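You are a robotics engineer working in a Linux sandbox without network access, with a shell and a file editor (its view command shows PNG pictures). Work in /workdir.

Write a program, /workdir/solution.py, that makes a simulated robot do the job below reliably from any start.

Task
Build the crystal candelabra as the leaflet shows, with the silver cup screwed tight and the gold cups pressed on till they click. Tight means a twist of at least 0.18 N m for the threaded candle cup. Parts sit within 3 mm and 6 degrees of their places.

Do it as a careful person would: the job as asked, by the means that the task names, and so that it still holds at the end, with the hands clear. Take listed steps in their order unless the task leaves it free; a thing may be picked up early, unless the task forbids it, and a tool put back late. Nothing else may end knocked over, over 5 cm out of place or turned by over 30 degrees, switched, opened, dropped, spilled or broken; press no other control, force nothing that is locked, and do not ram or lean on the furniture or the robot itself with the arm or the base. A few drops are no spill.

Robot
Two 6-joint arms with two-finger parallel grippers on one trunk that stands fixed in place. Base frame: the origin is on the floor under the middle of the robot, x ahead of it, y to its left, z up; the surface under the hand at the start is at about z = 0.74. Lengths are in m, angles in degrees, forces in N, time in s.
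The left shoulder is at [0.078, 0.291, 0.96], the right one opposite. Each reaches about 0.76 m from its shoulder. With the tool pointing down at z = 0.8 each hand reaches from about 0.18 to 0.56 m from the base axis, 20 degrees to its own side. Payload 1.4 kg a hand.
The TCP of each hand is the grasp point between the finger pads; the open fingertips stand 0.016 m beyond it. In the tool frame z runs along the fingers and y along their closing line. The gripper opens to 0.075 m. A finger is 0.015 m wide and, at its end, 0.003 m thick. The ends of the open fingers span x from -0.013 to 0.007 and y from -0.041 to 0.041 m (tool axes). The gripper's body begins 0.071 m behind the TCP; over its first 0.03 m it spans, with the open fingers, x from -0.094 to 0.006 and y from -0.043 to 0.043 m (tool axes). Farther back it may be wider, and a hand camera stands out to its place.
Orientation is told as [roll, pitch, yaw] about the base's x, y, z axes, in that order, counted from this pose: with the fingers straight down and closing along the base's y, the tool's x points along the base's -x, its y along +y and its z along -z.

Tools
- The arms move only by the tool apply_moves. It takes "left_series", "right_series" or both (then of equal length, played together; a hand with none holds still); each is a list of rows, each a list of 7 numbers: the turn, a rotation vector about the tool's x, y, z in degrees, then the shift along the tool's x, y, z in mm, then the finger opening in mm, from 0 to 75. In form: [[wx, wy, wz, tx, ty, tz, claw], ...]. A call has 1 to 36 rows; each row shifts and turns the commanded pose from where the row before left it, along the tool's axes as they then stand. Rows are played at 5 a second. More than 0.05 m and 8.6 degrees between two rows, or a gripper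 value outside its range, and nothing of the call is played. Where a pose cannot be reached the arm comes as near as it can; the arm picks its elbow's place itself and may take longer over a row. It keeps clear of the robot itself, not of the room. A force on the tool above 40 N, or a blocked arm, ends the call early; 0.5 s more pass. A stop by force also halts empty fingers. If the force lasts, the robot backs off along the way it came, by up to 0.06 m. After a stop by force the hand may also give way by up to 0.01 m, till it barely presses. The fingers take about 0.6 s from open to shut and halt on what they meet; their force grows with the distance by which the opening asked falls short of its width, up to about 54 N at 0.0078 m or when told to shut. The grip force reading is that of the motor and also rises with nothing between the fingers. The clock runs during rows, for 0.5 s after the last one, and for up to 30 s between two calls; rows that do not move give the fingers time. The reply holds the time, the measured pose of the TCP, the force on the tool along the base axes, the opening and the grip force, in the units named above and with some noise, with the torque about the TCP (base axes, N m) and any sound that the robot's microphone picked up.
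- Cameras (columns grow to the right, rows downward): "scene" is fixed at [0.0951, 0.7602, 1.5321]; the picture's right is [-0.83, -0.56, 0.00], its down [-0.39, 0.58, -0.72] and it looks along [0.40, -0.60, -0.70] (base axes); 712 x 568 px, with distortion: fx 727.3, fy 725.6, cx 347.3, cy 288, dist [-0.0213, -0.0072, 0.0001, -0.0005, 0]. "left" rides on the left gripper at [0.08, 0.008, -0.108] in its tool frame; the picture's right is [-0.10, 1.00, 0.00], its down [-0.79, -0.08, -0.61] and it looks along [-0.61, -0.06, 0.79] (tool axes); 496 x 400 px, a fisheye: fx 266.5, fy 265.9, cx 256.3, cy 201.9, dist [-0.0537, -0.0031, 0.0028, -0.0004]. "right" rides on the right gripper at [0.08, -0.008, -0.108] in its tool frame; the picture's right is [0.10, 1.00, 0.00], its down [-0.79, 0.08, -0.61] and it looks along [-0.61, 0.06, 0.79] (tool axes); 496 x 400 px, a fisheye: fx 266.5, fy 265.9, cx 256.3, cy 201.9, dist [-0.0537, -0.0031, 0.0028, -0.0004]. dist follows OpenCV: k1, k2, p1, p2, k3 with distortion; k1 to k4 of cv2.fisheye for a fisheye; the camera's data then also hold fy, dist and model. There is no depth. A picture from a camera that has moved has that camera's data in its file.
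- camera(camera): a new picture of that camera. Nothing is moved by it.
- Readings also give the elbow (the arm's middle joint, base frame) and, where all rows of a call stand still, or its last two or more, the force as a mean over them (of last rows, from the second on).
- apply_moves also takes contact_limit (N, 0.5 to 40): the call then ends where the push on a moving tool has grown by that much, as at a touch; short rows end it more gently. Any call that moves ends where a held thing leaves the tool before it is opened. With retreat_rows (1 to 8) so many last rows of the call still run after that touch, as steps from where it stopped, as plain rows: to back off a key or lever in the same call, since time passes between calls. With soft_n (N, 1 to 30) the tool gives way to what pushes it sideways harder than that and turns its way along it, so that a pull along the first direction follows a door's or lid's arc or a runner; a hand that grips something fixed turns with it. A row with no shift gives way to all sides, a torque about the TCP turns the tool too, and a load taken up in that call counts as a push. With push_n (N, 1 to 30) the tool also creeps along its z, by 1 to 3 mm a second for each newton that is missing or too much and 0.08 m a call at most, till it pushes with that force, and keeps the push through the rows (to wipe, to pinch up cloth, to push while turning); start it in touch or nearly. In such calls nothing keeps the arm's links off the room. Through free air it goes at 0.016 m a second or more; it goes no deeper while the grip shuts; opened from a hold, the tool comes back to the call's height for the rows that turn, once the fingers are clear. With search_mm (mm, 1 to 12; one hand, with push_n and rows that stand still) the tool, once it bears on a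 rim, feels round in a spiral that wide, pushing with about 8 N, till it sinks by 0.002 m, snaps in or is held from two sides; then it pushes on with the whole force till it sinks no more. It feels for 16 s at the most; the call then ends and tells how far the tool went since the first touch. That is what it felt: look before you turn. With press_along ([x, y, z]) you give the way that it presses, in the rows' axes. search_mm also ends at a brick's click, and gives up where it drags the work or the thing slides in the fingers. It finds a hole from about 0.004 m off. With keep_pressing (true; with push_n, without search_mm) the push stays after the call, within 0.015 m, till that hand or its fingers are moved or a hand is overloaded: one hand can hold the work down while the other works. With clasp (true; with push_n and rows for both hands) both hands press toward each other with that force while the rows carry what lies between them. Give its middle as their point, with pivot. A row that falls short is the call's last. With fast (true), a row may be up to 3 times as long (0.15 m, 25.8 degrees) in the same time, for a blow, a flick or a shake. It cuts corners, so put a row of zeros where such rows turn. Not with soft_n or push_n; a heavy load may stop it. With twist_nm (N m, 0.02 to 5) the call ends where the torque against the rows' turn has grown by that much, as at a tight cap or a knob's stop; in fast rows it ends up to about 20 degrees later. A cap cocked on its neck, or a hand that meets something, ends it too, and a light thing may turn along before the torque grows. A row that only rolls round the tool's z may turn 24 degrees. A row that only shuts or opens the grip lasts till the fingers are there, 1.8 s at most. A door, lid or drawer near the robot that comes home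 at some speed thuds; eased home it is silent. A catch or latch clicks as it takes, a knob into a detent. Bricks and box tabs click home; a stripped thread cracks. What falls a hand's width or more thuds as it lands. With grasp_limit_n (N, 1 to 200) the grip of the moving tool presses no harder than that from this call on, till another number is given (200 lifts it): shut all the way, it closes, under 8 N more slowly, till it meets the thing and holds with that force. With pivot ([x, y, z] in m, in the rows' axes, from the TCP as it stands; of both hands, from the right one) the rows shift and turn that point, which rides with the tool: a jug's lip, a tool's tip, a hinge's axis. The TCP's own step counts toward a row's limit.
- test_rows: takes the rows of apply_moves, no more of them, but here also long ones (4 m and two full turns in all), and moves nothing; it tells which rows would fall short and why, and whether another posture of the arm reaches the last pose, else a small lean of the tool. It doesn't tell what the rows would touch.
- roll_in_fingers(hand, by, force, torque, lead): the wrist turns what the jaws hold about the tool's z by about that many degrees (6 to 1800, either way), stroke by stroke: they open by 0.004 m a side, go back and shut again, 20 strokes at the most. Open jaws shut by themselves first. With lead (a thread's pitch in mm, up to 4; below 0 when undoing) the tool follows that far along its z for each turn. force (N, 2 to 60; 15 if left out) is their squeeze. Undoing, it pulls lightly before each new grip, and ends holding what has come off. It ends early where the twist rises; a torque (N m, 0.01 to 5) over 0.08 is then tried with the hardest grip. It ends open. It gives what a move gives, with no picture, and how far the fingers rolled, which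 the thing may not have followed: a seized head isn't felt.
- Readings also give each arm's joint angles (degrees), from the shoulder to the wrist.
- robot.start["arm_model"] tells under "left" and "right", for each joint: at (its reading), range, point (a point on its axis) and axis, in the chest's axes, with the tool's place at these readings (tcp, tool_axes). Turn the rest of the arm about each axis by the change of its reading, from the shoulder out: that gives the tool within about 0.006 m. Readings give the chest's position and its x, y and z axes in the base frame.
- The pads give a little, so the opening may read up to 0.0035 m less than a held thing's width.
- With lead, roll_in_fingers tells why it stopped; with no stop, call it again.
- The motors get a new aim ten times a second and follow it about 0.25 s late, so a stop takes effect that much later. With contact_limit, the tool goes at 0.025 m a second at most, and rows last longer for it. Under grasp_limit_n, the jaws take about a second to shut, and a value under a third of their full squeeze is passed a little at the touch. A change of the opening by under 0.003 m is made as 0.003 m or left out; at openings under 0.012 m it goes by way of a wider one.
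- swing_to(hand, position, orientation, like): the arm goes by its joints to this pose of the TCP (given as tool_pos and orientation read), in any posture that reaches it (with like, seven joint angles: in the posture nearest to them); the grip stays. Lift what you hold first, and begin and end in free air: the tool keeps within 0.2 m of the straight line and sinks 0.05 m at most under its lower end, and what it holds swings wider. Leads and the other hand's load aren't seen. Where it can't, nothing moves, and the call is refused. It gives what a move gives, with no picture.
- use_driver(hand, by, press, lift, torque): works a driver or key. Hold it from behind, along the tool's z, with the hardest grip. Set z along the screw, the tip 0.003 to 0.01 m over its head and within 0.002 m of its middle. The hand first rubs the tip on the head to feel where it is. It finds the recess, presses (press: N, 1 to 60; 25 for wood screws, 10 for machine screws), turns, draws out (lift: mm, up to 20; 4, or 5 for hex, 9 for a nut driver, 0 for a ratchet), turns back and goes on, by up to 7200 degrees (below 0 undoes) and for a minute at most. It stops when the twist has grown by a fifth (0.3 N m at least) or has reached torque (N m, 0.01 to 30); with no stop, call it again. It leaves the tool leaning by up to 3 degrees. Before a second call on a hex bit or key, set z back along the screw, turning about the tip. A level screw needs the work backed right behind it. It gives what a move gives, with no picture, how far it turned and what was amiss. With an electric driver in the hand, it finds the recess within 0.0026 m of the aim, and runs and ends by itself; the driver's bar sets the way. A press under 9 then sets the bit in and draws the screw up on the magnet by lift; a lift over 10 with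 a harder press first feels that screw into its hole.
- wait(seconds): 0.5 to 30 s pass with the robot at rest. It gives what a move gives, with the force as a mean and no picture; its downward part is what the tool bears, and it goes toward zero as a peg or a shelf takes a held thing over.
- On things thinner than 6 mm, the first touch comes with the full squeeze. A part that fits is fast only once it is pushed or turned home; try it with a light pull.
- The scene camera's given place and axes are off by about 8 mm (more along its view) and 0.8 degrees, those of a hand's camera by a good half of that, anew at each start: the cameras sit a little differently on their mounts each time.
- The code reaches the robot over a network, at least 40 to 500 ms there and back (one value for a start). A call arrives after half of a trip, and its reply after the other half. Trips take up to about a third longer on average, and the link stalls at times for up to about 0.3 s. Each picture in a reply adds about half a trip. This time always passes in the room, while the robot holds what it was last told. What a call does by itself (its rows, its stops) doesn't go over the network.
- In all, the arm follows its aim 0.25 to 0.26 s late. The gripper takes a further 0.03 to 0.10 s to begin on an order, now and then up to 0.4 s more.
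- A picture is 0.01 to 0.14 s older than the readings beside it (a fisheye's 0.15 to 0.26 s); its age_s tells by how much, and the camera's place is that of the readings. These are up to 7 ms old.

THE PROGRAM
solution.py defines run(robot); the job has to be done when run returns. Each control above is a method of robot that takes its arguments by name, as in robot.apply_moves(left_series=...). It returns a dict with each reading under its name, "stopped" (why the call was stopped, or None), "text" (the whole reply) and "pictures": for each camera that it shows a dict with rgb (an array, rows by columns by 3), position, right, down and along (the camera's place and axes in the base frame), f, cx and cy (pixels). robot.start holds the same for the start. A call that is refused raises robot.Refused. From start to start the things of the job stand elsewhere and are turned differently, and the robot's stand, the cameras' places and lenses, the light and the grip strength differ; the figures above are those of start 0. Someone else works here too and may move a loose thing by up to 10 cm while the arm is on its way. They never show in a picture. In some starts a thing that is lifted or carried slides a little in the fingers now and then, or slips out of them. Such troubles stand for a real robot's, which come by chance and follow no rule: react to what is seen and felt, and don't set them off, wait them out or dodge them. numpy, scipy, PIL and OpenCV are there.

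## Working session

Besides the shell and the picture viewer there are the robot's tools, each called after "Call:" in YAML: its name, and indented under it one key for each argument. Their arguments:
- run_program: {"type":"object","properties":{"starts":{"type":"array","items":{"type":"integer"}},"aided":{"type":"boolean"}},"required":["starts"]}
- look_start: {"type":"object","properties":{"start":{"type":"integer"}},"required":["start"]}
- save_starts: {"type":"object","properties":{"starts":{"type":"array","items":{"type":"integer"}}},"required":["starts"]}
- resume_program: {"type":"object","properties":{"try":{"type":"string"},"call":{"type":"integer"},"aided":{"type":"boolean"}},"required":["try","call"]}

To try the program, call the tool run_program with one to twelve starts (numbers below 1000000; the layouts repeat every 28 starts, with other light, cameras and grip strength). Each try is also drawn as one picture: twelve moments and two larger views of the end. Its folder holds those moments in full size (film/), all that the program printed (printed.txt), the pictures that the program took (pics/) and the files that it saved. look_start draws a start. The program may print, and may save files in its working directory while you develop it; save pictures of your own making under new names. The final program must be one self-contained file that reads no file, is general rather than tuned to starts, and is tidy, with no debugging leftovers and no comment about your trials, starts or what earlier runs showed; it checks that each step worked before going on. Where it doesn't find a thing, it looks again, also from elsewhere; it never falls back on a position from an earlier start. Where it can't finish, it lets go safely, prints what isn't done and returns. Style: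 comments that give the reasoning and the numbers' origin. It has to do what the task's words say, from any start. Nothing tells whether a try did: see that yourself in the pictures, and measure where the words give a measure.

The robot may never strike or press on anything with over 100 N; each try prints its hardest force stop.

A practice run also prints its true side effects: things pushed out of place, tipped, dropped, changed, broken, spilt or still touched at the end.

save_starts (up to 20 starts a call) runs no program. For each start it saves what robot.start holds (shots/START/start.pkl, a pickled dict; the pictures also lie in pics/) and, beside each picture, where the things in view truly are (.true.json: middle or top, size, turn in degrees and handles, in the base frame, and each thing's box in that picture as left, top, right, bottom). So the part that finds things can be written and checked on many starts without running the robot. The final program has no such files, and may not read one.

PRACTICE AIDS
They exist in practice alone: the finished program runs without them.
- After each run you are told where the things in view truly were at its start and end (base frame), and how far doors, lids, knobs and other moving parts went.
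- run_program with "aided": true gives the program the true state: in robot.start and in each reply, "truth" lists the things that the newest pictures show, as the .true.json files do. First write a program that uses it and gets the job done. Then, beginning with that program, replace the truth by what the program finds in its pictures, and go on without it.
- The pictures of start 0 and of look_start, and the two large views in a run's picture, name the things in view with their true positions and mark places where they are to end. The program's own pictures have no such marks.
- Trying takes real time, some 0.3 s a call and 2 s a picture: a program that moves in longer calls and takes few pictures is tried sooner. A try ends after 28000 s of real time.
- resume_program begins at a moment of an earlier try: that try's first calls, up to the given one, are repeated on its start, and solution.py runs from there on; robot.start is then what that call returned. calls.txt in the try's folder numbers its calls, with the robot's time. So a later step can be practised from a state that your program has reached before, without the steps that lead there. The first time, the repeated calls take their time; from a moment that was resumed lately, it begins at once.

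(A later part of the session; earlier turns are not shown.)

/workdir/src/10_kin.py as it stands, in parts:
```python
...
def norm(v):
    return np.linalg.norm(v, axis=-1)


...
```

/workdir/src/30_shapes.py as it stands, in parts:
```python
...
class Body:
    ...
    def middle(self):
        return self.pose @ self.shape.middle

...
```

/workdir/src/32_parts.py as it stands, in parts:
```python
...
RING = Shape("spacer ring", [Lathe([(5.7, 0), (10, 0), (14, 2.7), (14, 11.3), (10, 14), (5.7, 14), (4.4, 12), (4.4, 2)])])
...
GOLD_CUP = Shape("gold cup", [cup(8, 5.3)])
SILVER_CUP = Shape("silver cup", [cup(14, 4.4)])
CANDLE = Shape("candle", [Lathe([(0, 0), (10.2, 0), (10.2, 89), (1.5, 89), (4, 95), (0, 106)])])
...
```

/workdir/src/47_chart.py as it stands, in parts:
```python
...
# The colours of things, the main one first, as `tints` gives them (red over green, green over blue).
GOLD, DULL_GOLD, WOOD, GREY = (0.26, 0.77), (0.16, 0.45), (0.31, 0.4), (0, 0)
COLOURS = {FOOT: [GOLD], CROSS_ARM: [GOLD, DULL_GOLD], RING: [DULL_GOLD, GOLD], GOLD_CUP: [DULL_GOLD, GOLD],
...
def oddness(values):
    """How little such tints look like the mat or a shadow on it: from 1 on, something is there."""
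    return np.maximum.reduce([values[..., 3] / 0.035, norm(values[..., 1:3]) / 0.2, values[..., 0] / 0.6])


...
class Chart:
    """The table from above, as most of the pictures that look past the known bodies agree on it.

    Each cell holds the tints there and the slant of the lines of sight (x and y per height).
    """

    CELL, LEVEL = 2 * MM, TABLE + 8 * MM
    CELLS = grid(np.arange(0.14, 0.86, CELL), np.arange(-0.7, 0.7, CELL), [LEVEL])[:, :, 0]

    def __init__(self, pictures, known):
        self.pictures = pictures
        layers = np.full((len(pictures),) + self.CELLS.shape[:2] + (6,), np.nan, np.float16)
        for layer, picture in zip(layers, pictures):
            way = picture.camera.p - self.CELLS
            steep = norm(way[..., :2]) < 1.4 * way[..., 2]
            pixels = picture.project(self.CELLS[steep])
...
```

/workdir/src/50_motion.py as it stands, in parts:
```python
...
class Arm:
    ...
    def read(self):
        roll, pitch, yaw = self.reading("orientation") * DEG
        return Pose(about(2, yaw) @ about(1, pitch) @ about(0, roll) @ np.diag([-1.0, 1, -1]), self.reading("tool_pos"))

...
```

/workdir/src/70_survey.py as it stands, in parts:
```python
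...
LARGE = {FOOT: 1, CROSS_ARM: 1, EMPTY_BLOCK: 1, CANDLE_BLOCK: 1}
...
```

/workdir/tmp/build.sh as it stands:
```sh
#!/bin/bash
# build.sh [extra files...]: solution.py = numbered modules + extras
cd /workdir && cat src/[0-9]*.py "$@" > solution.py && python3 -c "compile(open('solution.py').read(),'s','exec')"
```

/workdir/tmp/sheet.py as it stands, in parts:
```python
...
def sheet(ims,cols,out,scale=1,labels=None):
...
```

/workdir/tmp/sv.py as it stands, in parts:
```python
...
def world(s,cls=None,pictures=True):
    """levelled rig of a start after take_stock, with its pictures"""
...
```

```bash
cd /workdir; cat src/x_dev.py tmp/e8.py tmp/e6.py tmp/e14.py; cat tmp/sv.py tmp/stock.py tmp/lib.py tmp/top.py
```

```text
# ---------------- development harness (never part of the final program) ----------------
import pickle, os, time, traceback
np.set_printoptions(precision=2,suppress=True,linewidth=170)
SHAPES={s.name:s for s in COLOURS}
class Counted:
    def __init__(s,robot,n=0): s.r,s.n,s.start,s.pics,s.spent=robot,n,robot.start,[],0.
    def __getattr__(s,name):
        if name=='Refused': return s.r.Refused
        def f(**kw):
            t=time.time();r=getattr(s.r,name)(**kw);s.n+=1;s.spent+=time.time()-t
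            if name!='camera' and name!='test_rows':
                extra=[l for l in r['text'].split('\n') if not l.startswith(('t:','left_','right_','chest','left joints','right joints'))]
                if extra: print(f'   [{s.n}] {name}:',' | '.join(extra))
            return r
        return f
def P2(p): return None if p is None else (p.R,p.p)
def snapshot(rig,**more):
    ix=lambda p:None if p is None else rig.parts.index(p)
    return dict(n=rig.robot.n,parts=[(p.shape.name,P2(p.pose),{k:(ix(v) if k=='host' else v) for k,v in vars(p).items() if k not in('shape','pose')}) for p in rig.parts],clutter=rig.clutter,
        arms={h:dict(err=a.model.errors,aim=P2(a.aim),claw=a.claw,load=a.load,held=ix(a.held),grip=P2(a.grip),way=(a.way.hold,a.way.pitch,a.way.spot[::2]/MM,a.way.cost) if a.held else None) for h,a in rig.arms.items()},reading={k:v for k,v in rig.reading.items() if k not in('pictures','truth')},**more)
def restore(rig,d):
    rig.parts=[]
    for n,p,v in d['parts']: rig.parts.append(Part(SHAPES[n],Pose(*p)));vars(rig.parts[-1]).update(v)
    for p in rig.parts: p.host=None if p.host is None else rig.parts[p.host]
    rig.clutter=d['clutter']
    if 'reading' in d: rig.reading=d['reading']
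    for h,a in rig.arms.items():
        e=d['arms'][h];a.model.set(e['err'])
        if 'aim' in e:
            a.aim,a.claw,a.load=Pose(*e['aim']),e['claw'],e['load']
            if e['held'] is not None: a.held=rig.parts[e['held']];a.grip=Pose(*e['grip']);a.way=Grip(a.held.shape,*e['way']) if isinstance(e['way'],tuple) else grips_of(a.held.shape)[0]
    rig.robot.n=d.get('n',0)
def checkpoint(rig,name,**more):
    pickle.dump(snapshot(rig,**more),open(f'ck_{name}.pkl','wb'));print(f'== checkpoint {name} at call {rig.robot.n} t={rig.reading["t"]}')
def overlay(p,bodies,others=(),size=400,zoom=None,centre=None,gain=1.3,draw=True):
    c=p.project(bodies[0].middle if centre is None else centre)
    r=zoom or min(150,max(14,1.25*bodies[0].shape.radius*p.focal[0]/norm(bodies[0].middle-p.camera.p)))
    k=size/(2*r);M=np.array([[-k,0,size/2+k*c[0]],[0,-k,size/2+k*c[1]]])
    im=cv2.warpAffine(np.clip(p.rgb*gain,0,255).astype('u1'),M,(size,size),flags=cv2.INTER_CUBIC)
    if draw:
        pts,t,w=visible_edges(bodies,p,list(others))
        for x in p.project(pts)@M[:,:2].T+M[:,2]: cv2.circle(im,(int(x[0]*8),int(x[1]*8)),5,(0,255,0),-1,cv2.LINE_AA,3)
    return im
DEV={'n':0,'rig':None}
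_picture=Rig.picture
def picture(self,arm):
    data=self.robot.camera(camera=arm.hand)['pictures'][arm.hand]
    p=Picture(data,arm.model,arm.gap,arm.other.bodies(),arm.load);p.n=self.robot.n;DEV['rig']=self
    os.makedirs('raw',exist_ok=True)
    d=snapshot(self,data=data,hand=arm.hand);d['clutter']=None
    pickle.dump(d,open(f'raw/{p.n:04d}.pkl','wb'))
    return p
Rig.picture=picture
_fit=fit
def fit(guesses,pictures,others=(),**kw):
    out=_fit(guesses,pictures,others,**kw)
    if DEV['rig'] is not None and len(pictures)<=3 and not DEV.get('quiet'):
        os.makedirs('dbg',exist_ok=True)
        print(f'   fit@{[p.n for p in pictures]}','; '.join(f"{g.bodies[0].shape.name} s={g.score:.2f} n={g.seen:.0f} d={(g.free@g.state)[3:]/MM} r={(g.free@g.state)[:3]/DEG}" for g in guesses))
        for p,nu in zip(pictures,out):
            keep=p.camera;p.camera=Pose(turn(-nu[:3])@keep.R,keep.p-nu[3:])
            im=overlay(p,[b for g in guesses for b in g.bodies],others,size=320,zoom=None if len(guesses)==1 else 65 if guesses[-1].within<1 else 170);p.camera=keep
            cv2.putText(im,f'{p.n} {p.hand[0]} '+' '.join(f'{g.score:.2f}' for g in guesses),(3,14),0,.5,(255,255,0),1,cv2.LINE_AA)
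            DEV['n']+=1;cv2.imwrite(f'dbg/{p.n:04d}_{DEV["n"]:03d}.jpg',im[:,:,::-1],[1,93])
    return out

def jlag(a): return (inverse(a.model.stated,a.aim)-inverse(a.model.stated,a.command(a.q,a.load)))/DEG
def tell(a,tag): print(f'   {tag}: lag',a.lag[3:]/MM,'jlag',jlag(a),'tau',load_torque(a.model.base,a.q,a.load)[1:5],'F',a.reading('contact_force'),'gap',round(a.gap/MM,1))

def named(rig,shape): return [p for p in rig.parts if p.shape is shape and not p.built]
def bring(rig,part,seat,pitch,holds=(0,),yaws=None):
    spins=SPINS if yaws is None else Pose(about(2,np.array(yaws)*DEG),np.zeros((len(yaws),3)))
    tops=Pose(np.eye(3),seat.host.pose@seat.mouth-UP*min(seat.depth,12*MM))@spins
    t=time.process_time();cost,arm,grip,puts=rig.plan(part,tops,pitch if isinstance(pitch,tuple) else (pitch,25),holds)
    print('PLAN',part,round(cost,2),arm.hand,grip.hold,round(grip.pitch/DEG),grip.spot/MM,bool(puts),round(time.process_time()-t,1))
    rig.take(arm,part,grip,60 if part.shape is CROSS_ARM else 20);tell(arm,'lifted');rig.see_held(arm,[rig.picture(arm)])
    if puts: rig.hand_over(arm,puts);arm=arm.other;print('   taken over',round(arm.way.pitch/DEG),arm.way.spot/MM)
    _,pose=rig.way_to_put(arm,arm.way,tops,rig.obstacles())
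    tool=Pose(pose.R,seat.host.pose@seat.mouth+UP*18*MM)@arm.way.tool
    rig.travel(arm,arm.joints(tool));rig.watch(arm,seat.host.pose@seat.mouth)
    return arm
def run(robot):
    rig=Fitter(Counted(robot));restore(rig,pickle.load(open(CK,'rb')));L,R=rig.arms['left'],rig.arms['right']
    foot=[p for p in rig.parts if p.shape is FOOT][0]
    foot.pose=Pose(swing(foot.pose.axis,UP)@foot.pose.R,foot.pose.p)
    for p in rig.parts:
        if not p.built and p.shape is not CANDLE and height(p)<.01: p.pose=p.pose.shifted(-UP*height(p))
    B=lambda s:[p for p in rig.parts if p.shape is s and p.built]
    rod=lambda z:Seat(foot,(0,0,z),ROD_TOP)
    def steps():
        yield 'ball1',named(rig,LARGE_BALL)[-1:],rod(26),30,{}
        yield 'ring',named(rig,RING),rod(60),30,{}
        yield 'ball2',named(rig,LARGE_BALL),rod(74),30,{}
        yield 'arm',named(rig,CROSS_ARM),rod(108),30,dict(yaws=[80,90,100,-80,-90,-100],holds=(0,1))
        A=B(CROSS_ARM)[0]
        for k,e in enumerate(sorted(EYES,key=lambda e:-(A.pose@(e*MM))[0])): yield f'drop{k}',sorted(named(rig,DROP),key=lambda p:p.middle[0]),Seat(A,e+[0,0,10-47],10,1.5),(15,60),{}
        yield 'small',named(rig,SMALL_BALL),rod(124),30,{}
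        yield 'dish0',named(rig,DISH),rod(154),30,{}
        for k,e in enumerate(POSTS): yield f'dish{k+1}',named(rig,DISH),Seat(A,e+[0,0,28],42,.8),30,{}
        yield 'silver',named(rig,SILVER_CUP),rod(163),(20,25),{}
        for k,e in enumerate(POSTS): yield f'gold{k}',named(rig,GOLD_CUP),Seat(A,e+[0,0,34],42),(20,25),{}
        for k,c in enumerate(B(SILVER_CUP)+B(GOLD_CUP)): z=22 if c.shape is SILVER_CUP else 16;yield f'candle{k}',named(rig,CANDLE),Seat(c,(0,0,z),z+19,.8),(45,25),{}
    on=False
    for name,parts,seat,pitch,kw in steps():
        on=on or name==FIRST
        if not on or name in SKIP: continue
        try:
            print('#####',name);arm=bring(rig,parts[0],seat,pitch,**kw)
            rig.heard='';host=rig.enter(arm,seat);rig.sink(arm,seat,host)
            if parts[0].shape is GOLD_CUP: rig.press(arm)
            rig.leave(arm,seat)
            if parts[0].shape is SILVER_CUP: rig.screw(parts[0])
            checkpoint(rig,name)
        except Exception: traceback.print_exc(file=__import__('sys').stdout);break
        if name==LAST: break
    print('robot time spent',rig.robot.spent,time.process_time())

def named(rig,shape): return [p for p in rig.parts if p.shape is shape]
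def choose(rig,arm,part,pitches,hold=0):
    obs=rig.obstacles();best=(np.inf,None)
    for g in grips_of(part.shape):
        if g.hold==hold and round(g.pitch/DEG) in pitches and g.fits:
            c=rig.way_to_take(arm,part,g,obs)[0]+g.cost
            if c<best[0]: best=(c,g)
    print('grip',part,arm.hand,best[0],best[1] and (best[1].pitch/DEG,best[1].spot));return best[1]
def inspect(rig,arm):
    part=arm.held;o=arm.other
    rig.see_held(arm,[rig.picture(arm)])
    s=SIDE[arm.hand];tool=Pose(attitude(-s*35*DEG,50*DEG),[.40,.06*s,1.0]);rig.travel(arm,arm.joints(tool));tell(arm,'shown')
    for ax in (lambda d:-8*np.abs(d@part.pose.axis)-4*np.abs(d@arm.tool.R[:,1]),lambda d:4*d@part.pose.axis-2*np.abs(d@arm.tool.R[:,1]),lambda d:-4*d@part.pose.axis-2*np.abs(d@arm.tool.R[:,1])):
        try: rig.travel(o,rig.viewpoint(o,part.middle,ax,(.10,.16),hiding=arm.bodies()))
        except Trouble as e: print(e);continue
        rig.see_held(arm,[rig.picture(o),rig.picture(arm)])
    rig.park(o)
def put_down(rig,arm,pose):
    tool=pose@arm.grip.inv();rig.travel(arm,arm.joints(tool.shifted(UP*.03)));arm.glide(tool.shifted(UP*.006))
    lag0=arm.lag[5];tell(arm,'above')
    for k in range(8):
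        arm.glide(arm.tool.shifted(-UP*.002));tell(arm,f'down {height(arm.held)/MM:.1f}')
        if arm.lag[5]-lag0<-2.5*MM: break
    rig.let_go(arm);rig.back_off(arm)
def run(robot):
    rig=Rig(Counted(robot));restore(rig,pickle.load(open('/workdir/tmp/world0.pkl','rb')));L,R=rig.arms['left'],rig.arms['right']
    for a in (R,L): a.set_claw(40*MM);rig.park(a)
    foot=named(rig,FOOT)[0];rig.refit(foot,[rig.picture(L),rig.picture(R)],2*MM)
    rig.take(L,foot,choose(rig,L,foot,(36,42)),60);tell(L,'lifted')
    rig.see_held(L,[rig.picture(L),rig.picture(R)])
    put_down(rig,L,Pose(about(2,-20*DEG)@foot.pose.R,[.35,.03,TABLE]));rig.park(L)
    rig.refit(foot,[rig.picture(L),rig.picture(R)],2*MM);checkpoint(rig,'foot')
    for arm,part,pitches in ((R,named(rig,LARGE_BALL)[1],(42,48)),(R,named(rig,RING)[0],(30,36)),(R,named(rig,DISH)[0],(24,30)),(L,named(rig,DROP)[0],(-96,-90,-84,84,90,96)),
        (R,named(rig,SILVER_CUP)[0],(-96,-90,-84,84,90,96)),(R,named(rig,GOLD_CUP)[0],(-96,-90,-84,84,90,96)),(R,named(rig,CANDLE)[0],(30,36,42))):
        try:
            rig.take(arm,part,choose(rig,arm,part,pitches),20);tell(arm,'lifted')
            home=part.pose.shifted(-UP*.03);inspect(rig,arm);put_down(rig,arm,home)
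            checkpoint(rig,part.shape.name.replace(' ','_'))
        except Exception: traceback.print_exc(file=__import__('sys').stdout);break
    print('robot time spent',rig.robot.spent,time.process_time())
LOG=[]
def picture(self,arm):
    r=self.robot.camera(camera=arm.hand)
    LOG.append(dict(data=r['pictures'][arm.hand],hand=arm.hand,reading={k:v for k,v in self.reading.items() if k not in('pictures','truth')},truth=r.get('truth')))
Rig.picture=picture
def run(robot):
    rig=Surveyor(Counted(robot));rig.first_look()
    pickle.dump(LOG,open('survey.pkl','wb'))
from lib import *
import os
from lib import _R
NAMES={'candelabra foot':FOOT,'large crystal ball':LARGE_BALL,'spacer ring':RING,'cross arm':CROSS_ARM,'small crystal ball':SMALL_BALL,'drip dish':DISH,'taper candle':CANDLE,'crystal drop':DROP,'threaded candle cup':SILVER_CUP,'push-on candle cup':GOLD_CUP}
def survey(s,calibrated=True):
    """rig, pictures, truth of the saved survey of a start"""
    f=sorted(glob.glob(f'/workdir/runs/*_start{s}/survey.pkl'))[-1];L=pickle.load(open(f,'rb'))
    rig=Surveyor(_R(L[0]['reading']));P=[];T={}
    c=f.replace('survey','cal');known=calibrated and os.path.exists(c)
    if known:
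        E,N=pickle.load(open(c,'rb'))
        for h in HANDS: rig.arms[h].model.set(E[h])
    for e in L:
        rig.reading=e['reading'];a=rig.arms[e['hand']];P.append(Picture(e['data'],a.model,a.gap,a.other.bodies()))
        for t in e['truth'] or []: T[(t['name'],tuple(np.round(np.array(t['centre'])/.004)))]=t
    if known:
        for p,n in zip(P,N): p.place(n)
    elif calibrated:
        t=time.time();cal=Calibration({h:a.model for h,a in rig.arms.items()})
        for p in P: cal.add(p)
        r=cal.solve();print('calibrated',s,round(r,2),len(cal.points),cal.support.astype(int),round(time.time()-t,1))
        pickle.dump(({h:a.model.errors for h,a in rig.arms.items()},cal.nudges),open(c,'wb'))
    return rig,P,list(T.values())
def world(s,cls=None,pictures=True):
    """levelled rig of a start after take_stock, with its pictures"""
    d=pickle.load(open(f'/workdir/tmp/worlds/{s}.pkl','rb'));rig=(cls or Surveyor)(_R(d['reading']))
    if not pictures: restore(rig,d);return rig
    r0,P,T=survey(s);restore(rig,d)
    X=rig.arms['left'].model.base@r0.arms['left'].model.base.inv()
    for p in P: p.camera,p.tool=X@p.camera,X@p.tool
    return rig,P,T
from sv import *
import io,contextlib
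for s in map(int,sys.argv[1:]):
    rig,P,T=survey(s);t0=time.time();out=io.StringIO()
    with contextlib.redirect_stdout(out): rig.take_stock(P)
    open(f'worlds/{s}.txt','w').write(out.getvalue())
    A,B=[],[]
    for p in rig.parts:
        d=[(norm(np.array(t['centre'])[:2]-p.middle[:2]),k) for k,t in enumerate(T) if NAMES[t['name']] is p.shape]
        if d and min(d)[0]<.025: A.append(p.middle);B.append(T[min(d)[1]]['centre'])
    A,B=np.array(A),np.array(B);R=Rotation.align_vectors(B-B.mean(0),A-A.mean(0))[0].as_matrix();res=(A-A.mean(0))@R.T-(B-B.mean(0))
    print('start',s,len(rig.parts),'matched',len(A),'t',round(time.time()-t0),'shift',(B-A).mean(0)/MM,'rot',rotvec(R)/DEG,'res',np.abs(res).max(0)/MM,'clutter',len(rig.clutter))
    print('  ',' '.join(f'{p.shape.name[:4]}{p.score:.2f}'.replace('0.','.') for p in rig.parts))
    pickle.dump(snapshot(rig),open(f'worlds/{s}.pkl','wb'))
import glob,pickle,sys,time
sys.path.insert(0,'/workdir/tmp')
from sheet import sheet
for _f in sorted(glob.glob('/workdir/src/[0-9]*.py')): exec(compile(open(_f).read(),_f,'exec'))
np.set_printoptions(precision=2,suppress=True,linewidth=170)
def overlay(p,bodies,others=(),size=400,zoom=None,centre=None,gain=1.3,draw=True):
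    """crop round the bodies with their model edges"""
    c=p.project(bodies[0].middle if centre is None else centre)
    r=zoom or max(14,1.25*bodies[0].shape.radius*p.focal[0]/norm(bodies[0].middle-p.camera.p))
    k=size/(2*r);M=np.array([[-k,0,size/2+k*c[0]],[0,-k,size/2+k*c[1]]])
    im=cv2.warpAffine(np.clip(p.rgb*gain,0,255).astype('u1'),M,(size,size),flags=cv2.INTER_CUBIC)
    if draw:
        pts,t,w=visible_edges(bodies,p,list(others))
        for x in p.project(pts)@M[:,:2].T+M[:,2]: cv2.circle(im,(int(x[0]*8),int(x[1]*8)),8,(0,255,0),-1,cv2.LINE_AA,3)
    return im
exec(open('/workdir/src/x_dev.py').read().split("DEV={")[0].split("def overlay")[0])
class _R:
    def __init__(s,reading): s.start=reading;s.n=0
def raw(run,n,cls=None):
    """rig and picture as they were at that picture of a dev run"""
    d=pickle.load(open(glob.glob(f'/workdir/runs/{run}*/raw/{n:04d}.pkl')[0],'rb'))
    if d['clutter'] is None: d['clutter']=np.zeros((0,3))
    rig=(cls or Fitter)(_R(d['reading']));restore(rig,d);a=rig.arms[d['hand']]
    p=Picture(d['data'],a.model,a.gap,a.other.bodies(),a.load);p.n=n
    return rig,p
def raws(run): return sorted(int(f[-8:-4]) for f in glob.glob(f'/workdir/runs/{run}*/raw/*.pkl'))
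from sv import *
def top(rig,bodies=(),k=700,label=''):
    im=np.full((int(.66*k),int(1.3*k),3),255,'u1')
    px=lambda p:np.stack([(.65-p[...,1])*k,(.84-p[...,0])*k],-1)
    for x in px(rig.clutter).astype(int): cv2.circle(im,tuple(x),1,(200,200,200),-1)
    for b in list(rig.parts)+list(bodies):
        col=(255,0,0) if b not in rig.parts else (150,0,200) if b.shape is DROP else (0,0,0)
        if b.shape is DROP:
            for x in px(b.dots()): cv2.circle(im,tuple(x.astype(int)),0,col)
        else:
          for so in b.shape.solids: cv2.polylines(im,[cv2.convexHull((px(b.pose@so.creases[0])*8).astype(np.int32))],True,col,1,cv2.LINE_AA,3)
        if b in rig.parts and b.shape in(GOLD_CUP,SILVER_CUP): cv2.putText(im,b.shape.name[0],tuple(px(b.middle).astype(int)-[4,-4]),0,.4,(200,100,0))
    cv2.drawMarker(im,tuple(px(np.array([.355,.026])).astype(int)),(0,160,0))
    cv2.putText(im,str(label),(5,20),0,.7,(0,0,0),2)
    return im
if __name__=='__main__': sheet([top(world(int(s),pictures=False),label=s) for s in sys.argv[1:]],2,'a.png')
```

```bash
cd /workdir/tmp; rm -f a.png; python3 top.py 0 2 3 4 5 6 7 9 12 22; python3 -c "
import cv2;print(cv2.imread('a.png').shape)"
```

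```text
(2310, 1820, 3)
```

View /workdir/tmp/a.png

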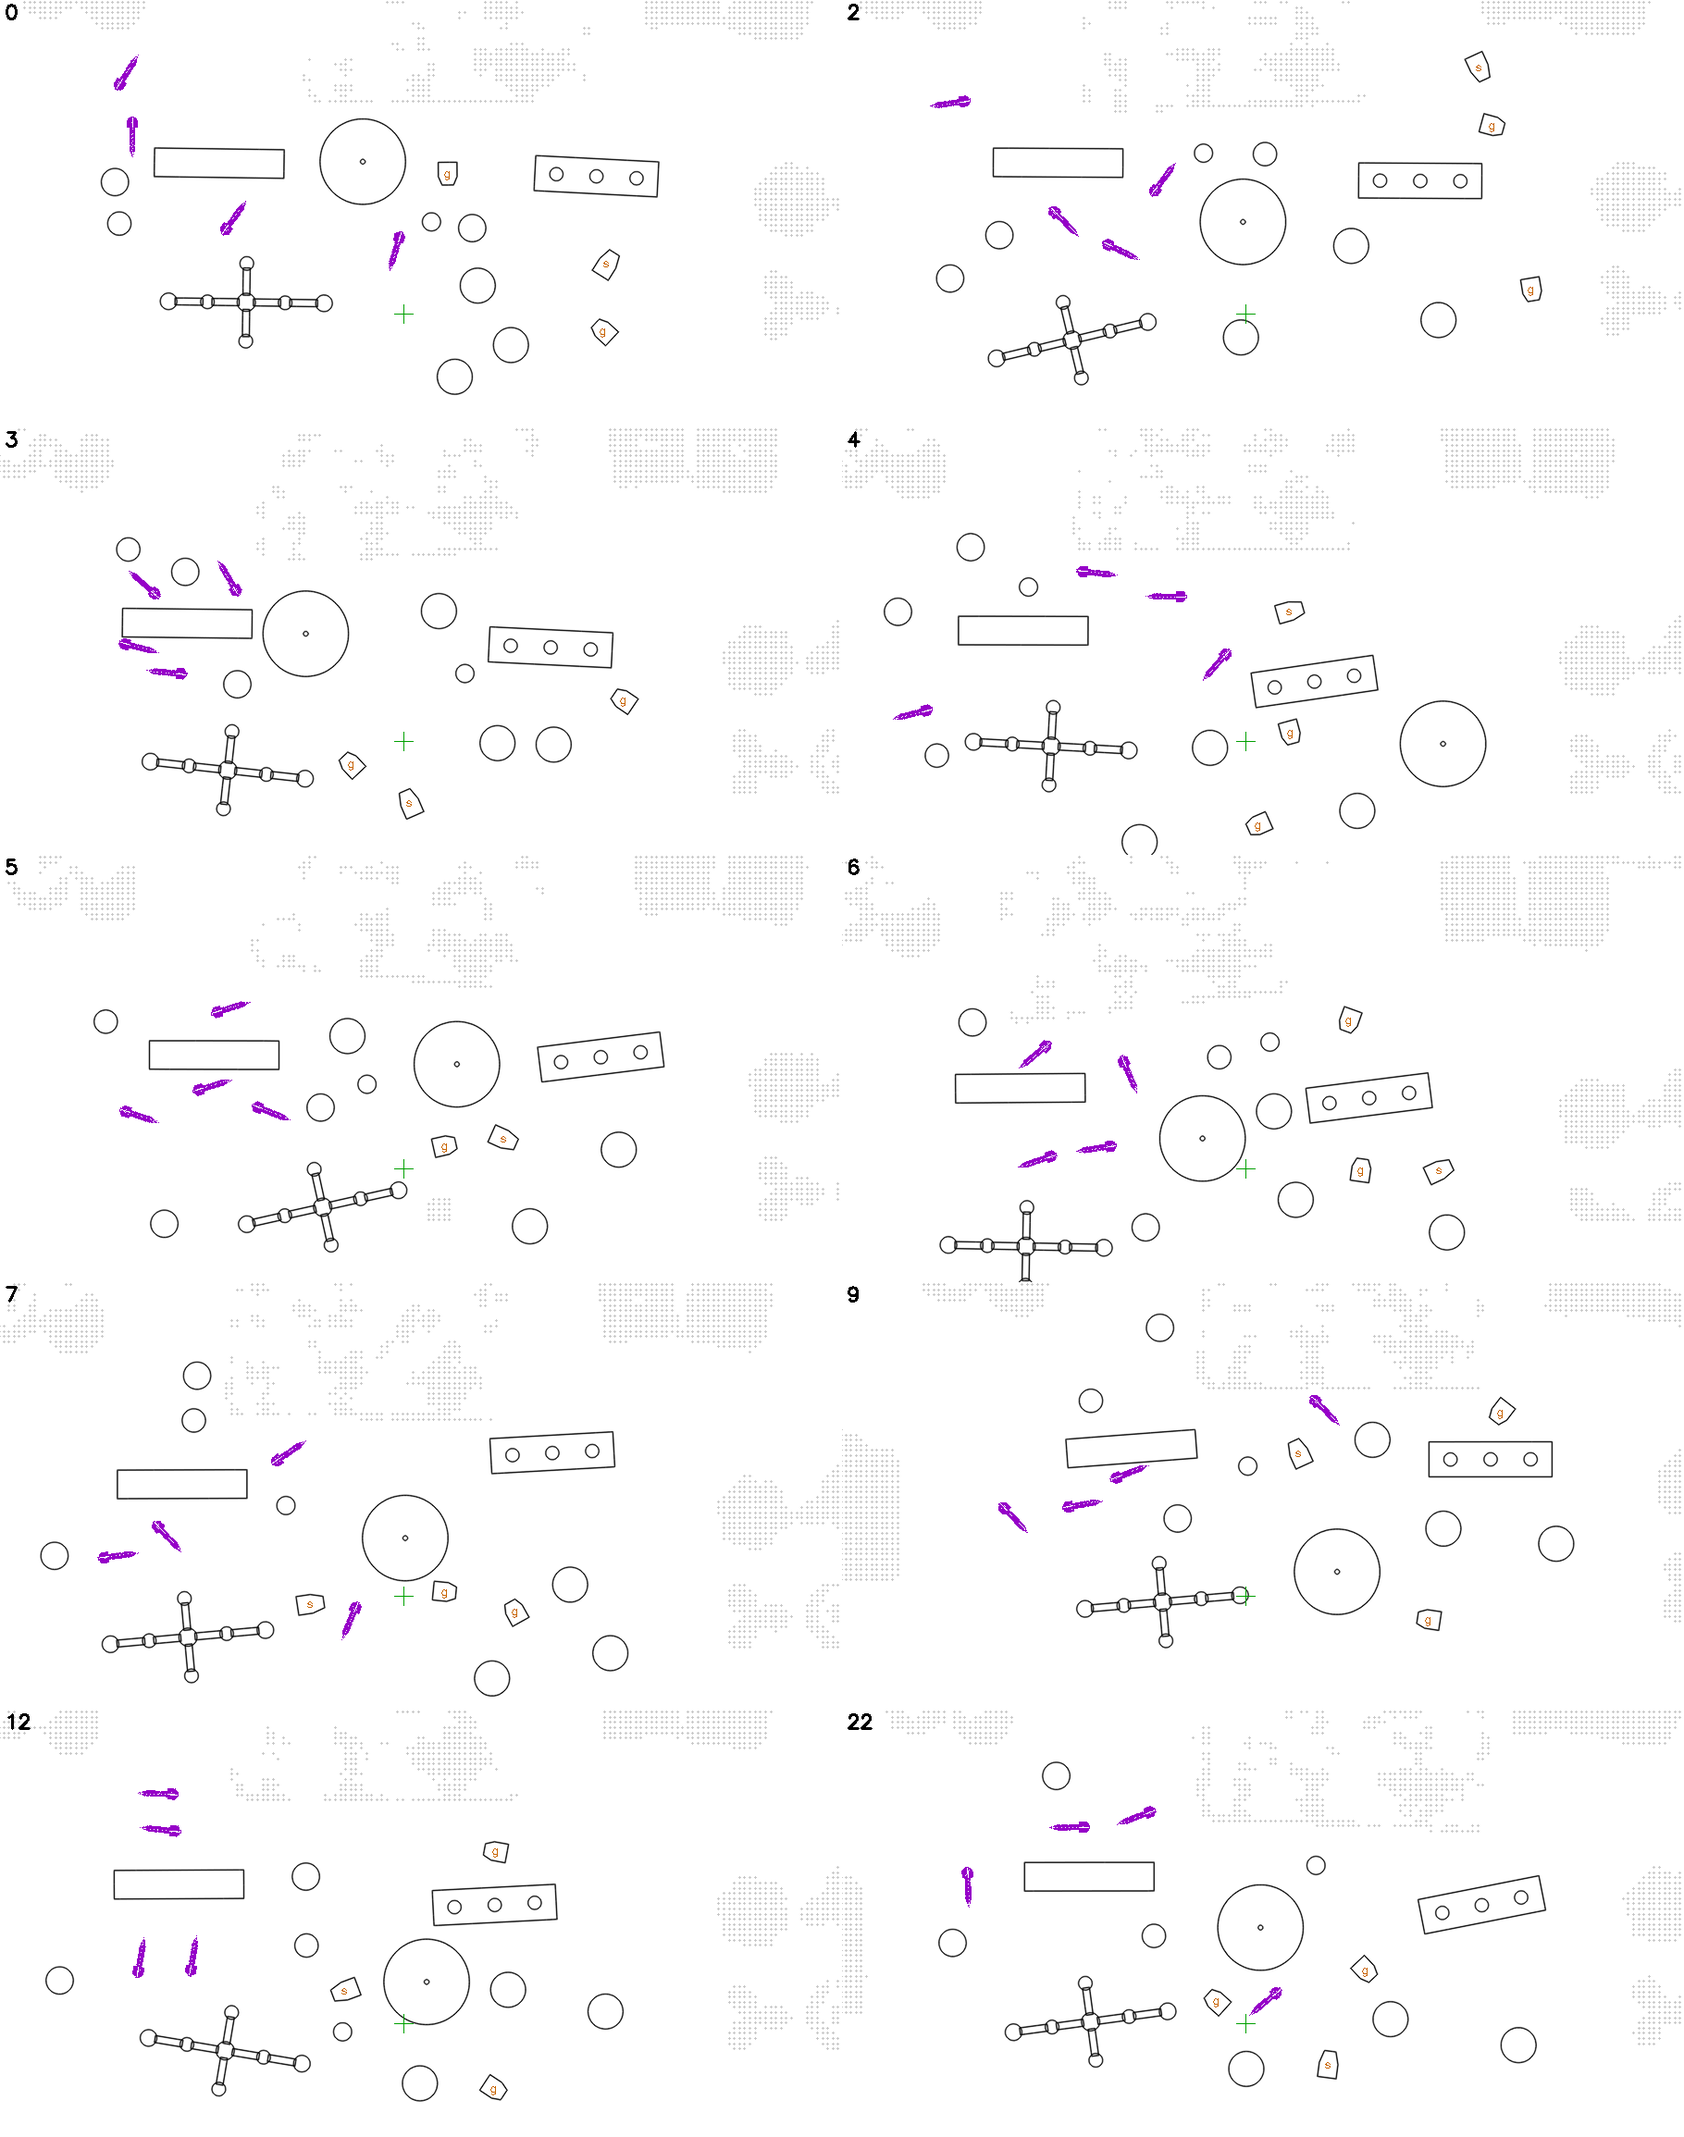

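```bash
cd /workdir; sed -i 's|values\[..., 3\] / 0.035, norm(values\[..., 1:3\]) / 0.2, values\[..., 0\] / 0.6|values[..., 3] / 0.035, norm(values[..., 1:3]) / 0.07, values[..., 0] / 0.35|' src/47_chart.py
cat > tmp/ch.py <<'E'
from sv import *
ims=[]
for s in map(int,sys.argv[1:]):
    rig,P,T=world(s)
    c=Chart(P,[p for p in rig.parts if p.shape in LARGE or p.shape is CANDLE])
    o=np.clip(oddness(c.values)*128,0,255).astype('u1')[::-1,::-1]
    im=cv2.cvtColor(o,cv2.COLOR_GRAY2RGB);cv2.putText(im,str(s),(5,20),0,.7,(255,0,0),2);ims.append(im)
    for p in rig.parts:
        if p.shape in(GOLD_CUP,SILVER_CUP,RING):
            near=norm(c.CELLS[...,:2]-p.middle[:2])<.011
            print(s,p.shape.name,p.middle[:2],np.percentile(c.values[near][:,:3],[20,50,80],axis=0).T.ravel())
sheet(ims,2,'a.png')
E
cd tmp; rm -f a.png; time python3 ch.py 0 2 3 5 9 22
```

```text
0 spacer ring [ 0.5  -0.02] [-0.43 -0.08  0.28  0.12  0.21  0.27  0.33  0.64  0.8 ]
0 gold cup [ 0.57 -0.04] [-0.59 -0.47 -0.32  0.23  0.25  0.26  0.63  0.72  0.77]
0 gold cup [ 0.33 -0.28] [-0.42 -0.35 -0.26  0.19  0.22  0.23  0.47  0.6   0.67]
0 silver cup [ 0.43 -0.29] [-0.21 -0.09 -0.02  0.09  0.11  0.14  0.01  0.03  0.04]
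2 spacer ring [0.6  0.09] [-0.37 -0.09  0.23  0.12  0.2   0.26  0.32  0.58  0.77]
2 gold cup [ 0.39 -0.41] [-0.55 -0.31 -0.19  0.15  0.19  0.22  0.3   0.49  0.66]
2 gold cup [ 0.65 -0.35] [-0.59 -0.33 -0.08  0.17  0.19  0.23  0.35  0.48  0.65]
2 silver cup [ 0.74 -0.33] [-0.33 -0.19 -0.05  0.03  0.04  0.06  0.04  0.06  0.07]
3 spacer ring [ 0.46 -0.07] [-0.35 -0.06  0.24  0.15  0.21  0.26  0.4   0.59  0.74]
3 gold cup [0.32 0.11] [-0.32 -0.24 -0.16  0.17  0.2   0.21  0.37  0.48  0.58]
3 gold cup [ 0.42 -0.31] [-0.44 -0.33 -0.25  0.18  0.21  0.23  0.42  0.52  0.6 ]
3 silver cup [0.26 0.02] [-0.19 -0.08  0.01  0.05  0.06  0.1   0.02  0.04  0.05]
5 spacer ring [0.49 0.08] [-0.34 -0.09  0.28  0.15  0.23  0.26  0.39  0.65  0.77]
5 gold cup [ 0.39 -0.04] [-0.47 -0.27 -0.01  0.19  0.22  0.25  0.47  0.56  0.69]
5 gold cup [0.34 0.68] [-0.6  -0.55 -0.46  0.22  0.23  0.23  0.31  0.35  0.36]
5 silver cup [ 0.4  -0.13] [-0.18  0.07  0.27  0.07  0.09  0.11  0.    0.02  0.03]
9 spacer ring [0.56 0.02] [-0.4  -0.14  0.2   0.12  0.21  0.26  0.34  0.62  0.77]
9 gold cup [ 0.32 -0.26] [-0.58 -0.43 -0.29  0.19  0.22  0.24  0.51  0.6   0.69]
9 gold cup [ 0.64 -0.37] [-0.74 -0.57 -0.43  0.22  0.25  0.27  0.57  0.7   0.77]
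9 silver cup [ 0.58 -0.06] [-0.23 -0.09  0.01  0.1   0.15  0.18  0.01  0.01  0.03]
22 spacer ring [ 0.6  -0.08] [-0.37 -0.11  0.24  0.12  0.21  0.27  0.33  0.59  0.78]
22 gold cup [0.39 0.07] [-0.4  -0.22 -0.1   0.17  0.19  0.21  0.39  0.48  0.56]
22 gold cup [ 0.44 -0.16] [-0.41 -0.24 -0.08  0.16  0.18  0.22  0.31  0.39  0.57]
22 silver cup [ 0.29 -0.1 ] [-0.21 -0.12 -0.07  0.05  0.07  0.15  0.    0.02  0.04]
real	0m13.941s
user	0m20.612s
sys	0m0.348s
```

View /workdir/tmp/a.png

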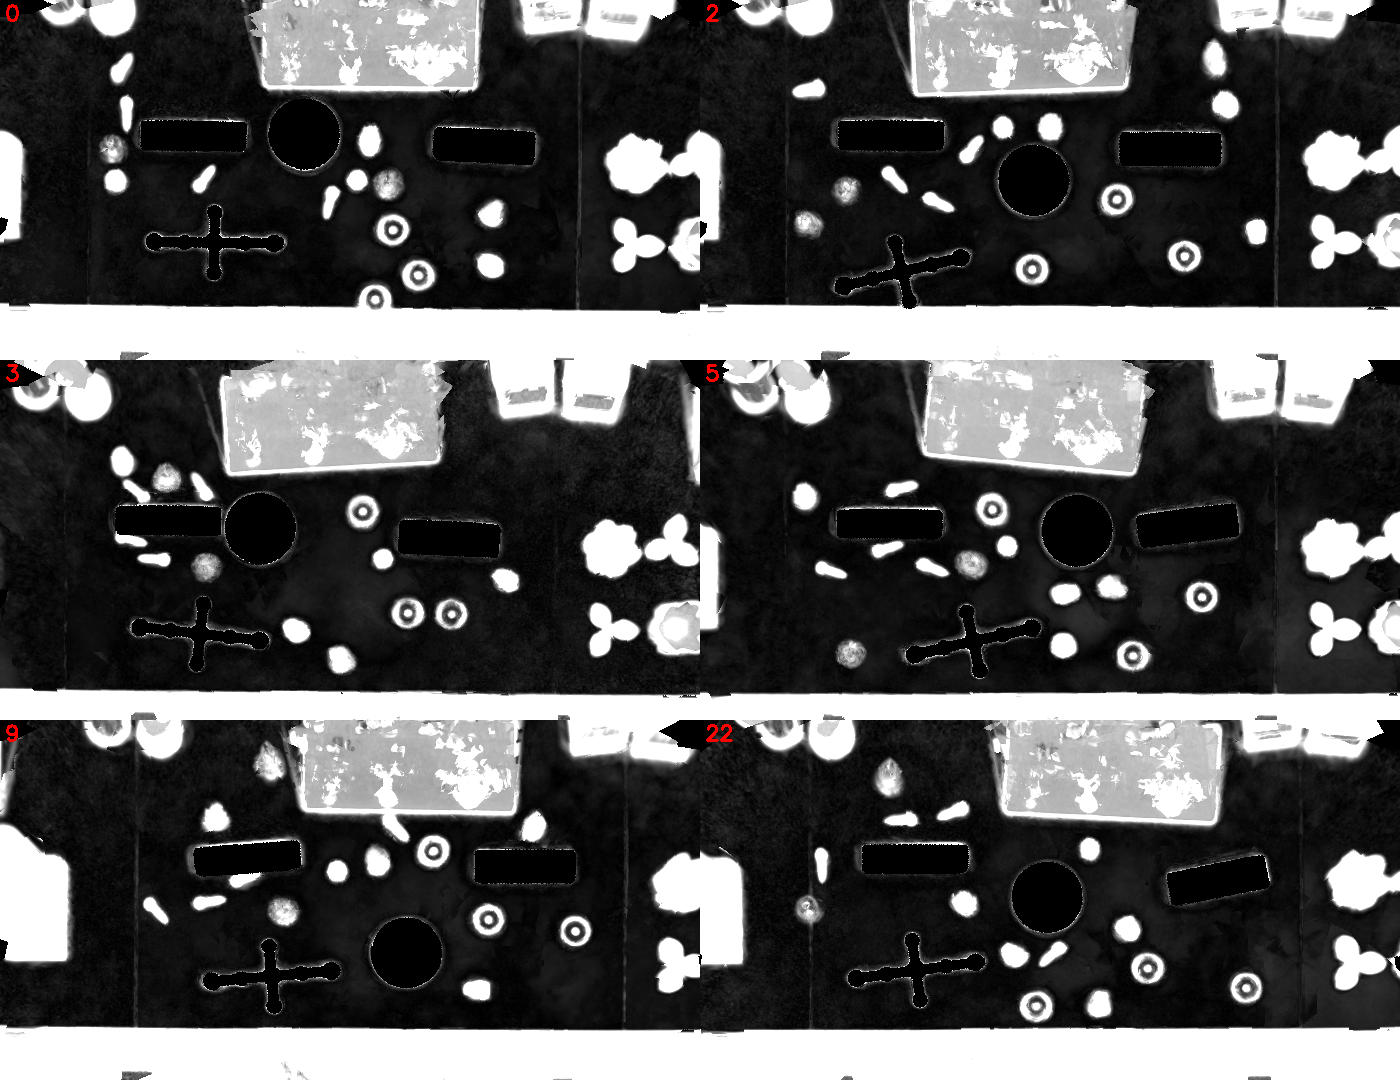

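```bash
cd /workdir; python3 - <<'E'
import re
p='src/47_chart.py';s=open(p).read()
s=s.replace("GOLD, DULL_GOLD, WOOD, GREY = (0.26, 0.77), (0.16, 0.45), (0.31, 0.4), (0, 0)","GOLD, DULL_GOLD, WOOD, GREY = (0.25, 0.72), (0.18, 0.5), (0.31, 0.4), (0, 0)")
s=s.replace("np.arange(-0.7, 0.7, CELL)","np.arange(-0.76, 0.76, CELL)")
open(p,'w').write(s)
E
cd tmp; export OMP_NUM_THREADS=1 OPENBLAS_NUM_THREADS=1; (python3 stock.py 0 2 3 4 5 > s1.txt 2>&1 &  python3 stock.py 6 7 9 12 22 > s2.txt 2>&1; wait); cat s1.txt s2.txt; grep -h "cup" worlds/*.txt; rm -f a.png; python3 top.py 0 5 9 3
```

```text
start 0 21 matched 17 t 30 shift [ 3.73  6.12 -0.13] rot [-0.01  0.01  0.72] res [1.37 0.68 0.42] clutter 12803
   foot.55 cros.52 empt.61 cand.83 cand.55 cand.59 cand.62 smal.47 larg.42 larg.38 drip.58 drip.55 drip.53 drop.37 drop.31 drop.29 drop.28 spac.49 gold.37 gold.38 silv.30
start 2 21 matched 18 t 27 shift [ 1.69  2.14 -0.15] rot [-0.01  0.06  0.29] res [1.01 1.32 0.31] clutter 12708
   foot.60 cros.56 empt.63 cand.80 cand.60 cand.59 cand.63 smal.50 larg.39 larg.38 drip.54 drip.52 drip.54 drop.38 drop.34 drop.33 drop.32 spac.58 gold.39 gold.34 silv.27
start 3 21 matched 16 t 27 shift [ 4.19  7.89 -0.1 ] rot [-0.02  0.01  0.66] res [0.85 1.37 0.24] clutter 14685
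   foot.42 cros.57 empt.64 cand.66 cand.47 cand.48 cand.49 smal.46 larg.41 larg.42 drip.47 drip.43 drip.43 drop.39 drop.38 drop.35 drop.28 spac.40 gold.36 gold.27 silv.25
start 4 21 matched 16 t 28 shift [13.07 -1.19 -0.1 ] rot [0.   0.04 0.12] res [0.45 1.22 0.36] clutter 16043
   foot.57 cros.56 empt.65 cand.75 cand.55 cand.56 cand.57 smal.56 larg.47 larg.41 drip.57 drip.52 drip.48 drop.40 drop.38 drop.34 drop.32 spac.49 gold.37 gold.34 silv.26
start 5 21 matched 16 t 36 shift [ 8.55 -0.52 -0.1 ] rot [-0.02  0.01  0.08] res [0.99 0.95 0.27] clutter 17809
   foot.55 cros.51 empt.62 cand.78 cand.58 cand.57 cand.61 smal.40 larg.37 larg.38 drip.52 drip.52 drip.47 drop.30 drop.29 drop.28 spac.45 gold.37 gold.34 silv.32 drop.24
start 6 21 matched 16 t 28 shift [ 7.23 -4.12 -0.1 ] rot [-0.03  0.03 -0.39] res [1.22 1.02 0.35] clutter 20382
   foot.61 cros.56 empt.69 cand.78 cand.62 cand.62 cand.58 smal.53 larg.46 larg.44 drip.57 drip.57 drip.51 drop.43 drop.37 drop.35 drop.30 spac.53 gold.38 gold.37 silv.29
start 7 21 matched 17 t 28 shift [10.09 -0.3  -0.13] rot [-0.01  0.01 -0.16] res [1.21 1.62 0.36] clutter 17072
   foot.61 cros.56 empt.65 cand.80 cand.56 cand.60 cand.58 smal.46 larg.42 larg.34 drip.54 drip.53 drip.50 drop.33 drop.33 drop.32 drop.30 spac.47 gold.37 gold.37 silv.31
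start 9 21 matched 16 t 27 shift [ 6.65  2.14 -0.1 ] rot [-0.01 -0.    0.44] res [0.73 1.64 0.34] clutter 15620
   foot.62 cros.56 empt.61 cand.84 cand.61 cand.60 cand.62 smal.40 larg.35 larg.33 drip.62 drip.56 drip.55 drop.34 drop.32 drop.31 drop.28 spac.54 gold.41 gold.36 silv.38
start 12 21 matched 16 t 28 shift [18.31 -3.13 -0.1 ] rot [-0.03  0.02 -0.21] res [1.37 1.53 0.28] clutter 12065
   foot.62 cros.53 empt.65 cand.76 cand.60 cand.58 cand.60 smal.51 larg.39 larg.36 drip.52 drip.49 drip.45 drop.42 drop.39 drop.32 drop.32 spac.55 gold.40 gold.33 silv.32
start 22 21 matched 16 t 33 shift [ 6.75  0.85 -0.1 ] rot [-0.01  0.02 -0.02] res [1.76 1.71 0.35] clutter 14688
   foot.59 cros.54 empt.60 cand.77 cand.59 cand.57 cand.60 smal.45 larg.39 larg.36 drip.52 drip.53 drip.49 drop.31 drop.32 drop.26 spac.54 gold.36 gold.35 silv.28 drop.24
gold cup ['0.38/0.62', '0.38/0.60']
silver cup ['0.16/0.67', '0.30/0.64']
gold cup ['0.35/0.61', '0.40/0.58']
silver cup ['0.32/0.66']
gold cup ['0.34/0.57', '0.38/0.50']
silver cup ['0.26/0.66']
gold cup ['0.36/0.60', '0.35/0.48']
silver cup ['0.28/0.65']
gold cup ['0.27/0.59', '0.35/0.53']
silver cup ['0.25/0.66']
gold cup ['0.37/0.61', '0.34/0.42']
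silver cup ['0.27/0.64']
gold cup ['0.37/0.63', '0.12/0.44', '0.34/0.39']
silver cup ['0.31/0.66']
gold cup ['0.38/0.61', '0.36/0.49']
silver cup ['0.29/0.63']
gold cup ['0.37/0.62', '0.37/0.50']
silver cup ['0.30/0.67']
gold cup ['0.41/0.63', '0.36/0.58']
silver cup ['0.39/0.63']
```

View /workdir/tmp/a.png

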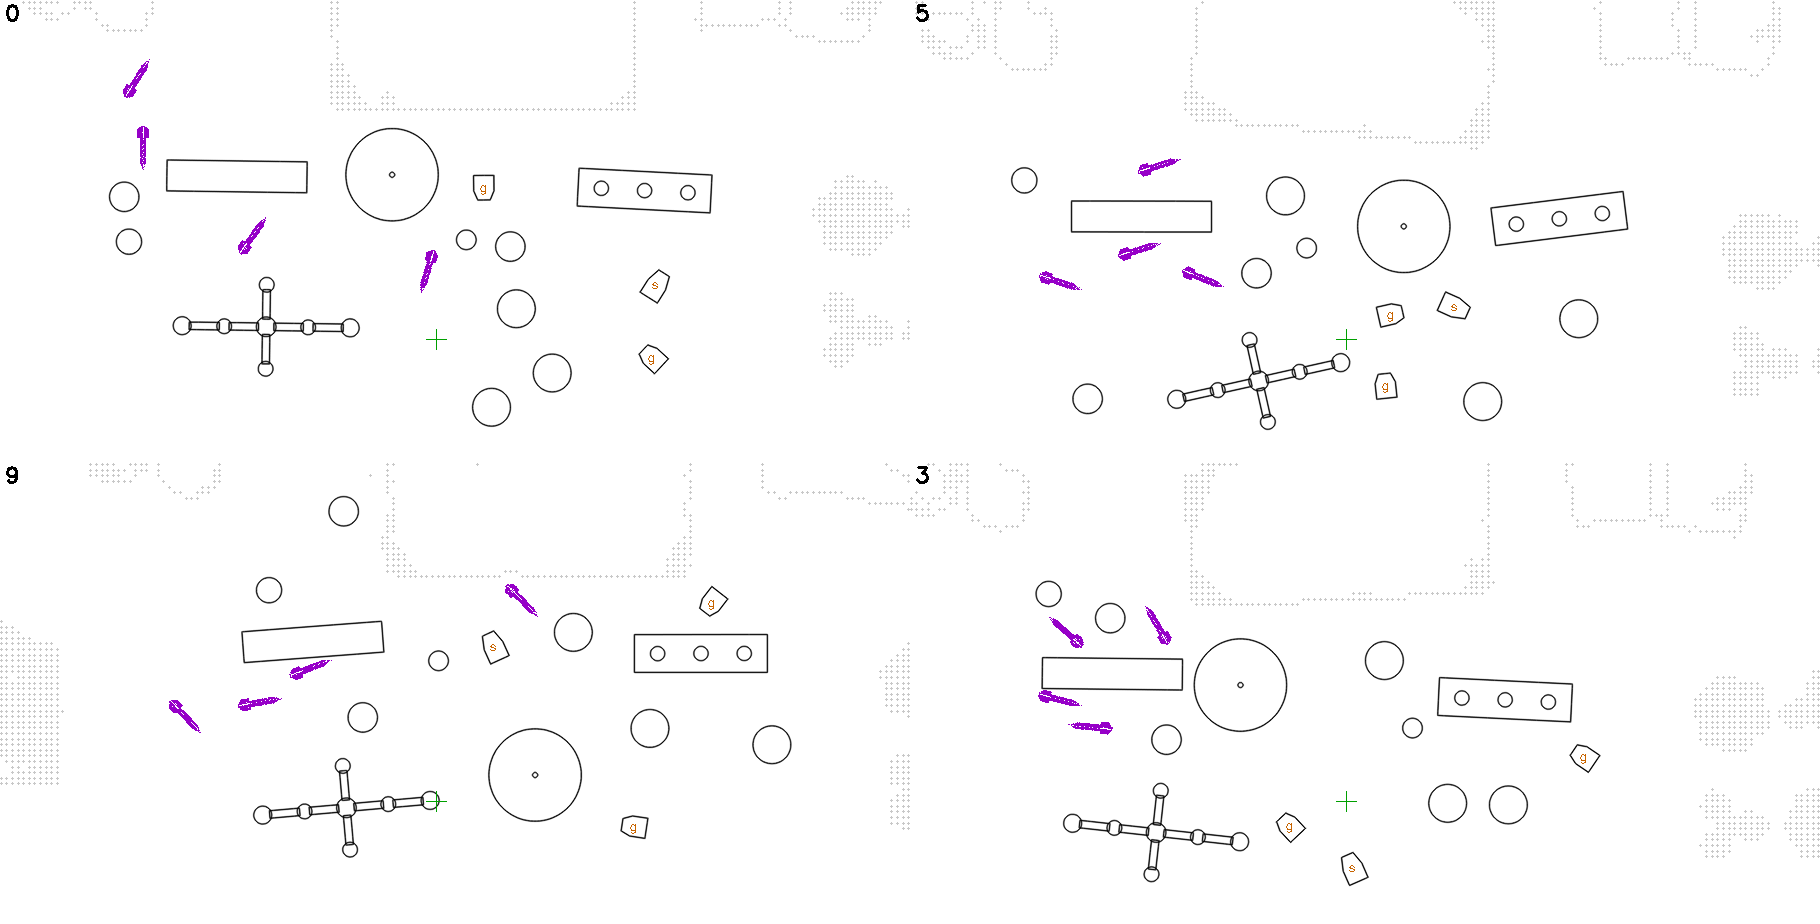

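```bash
cd /workdir; tmp/build.sh src/x_dev.py tmp/e14.py
```

```text
(no output)
```

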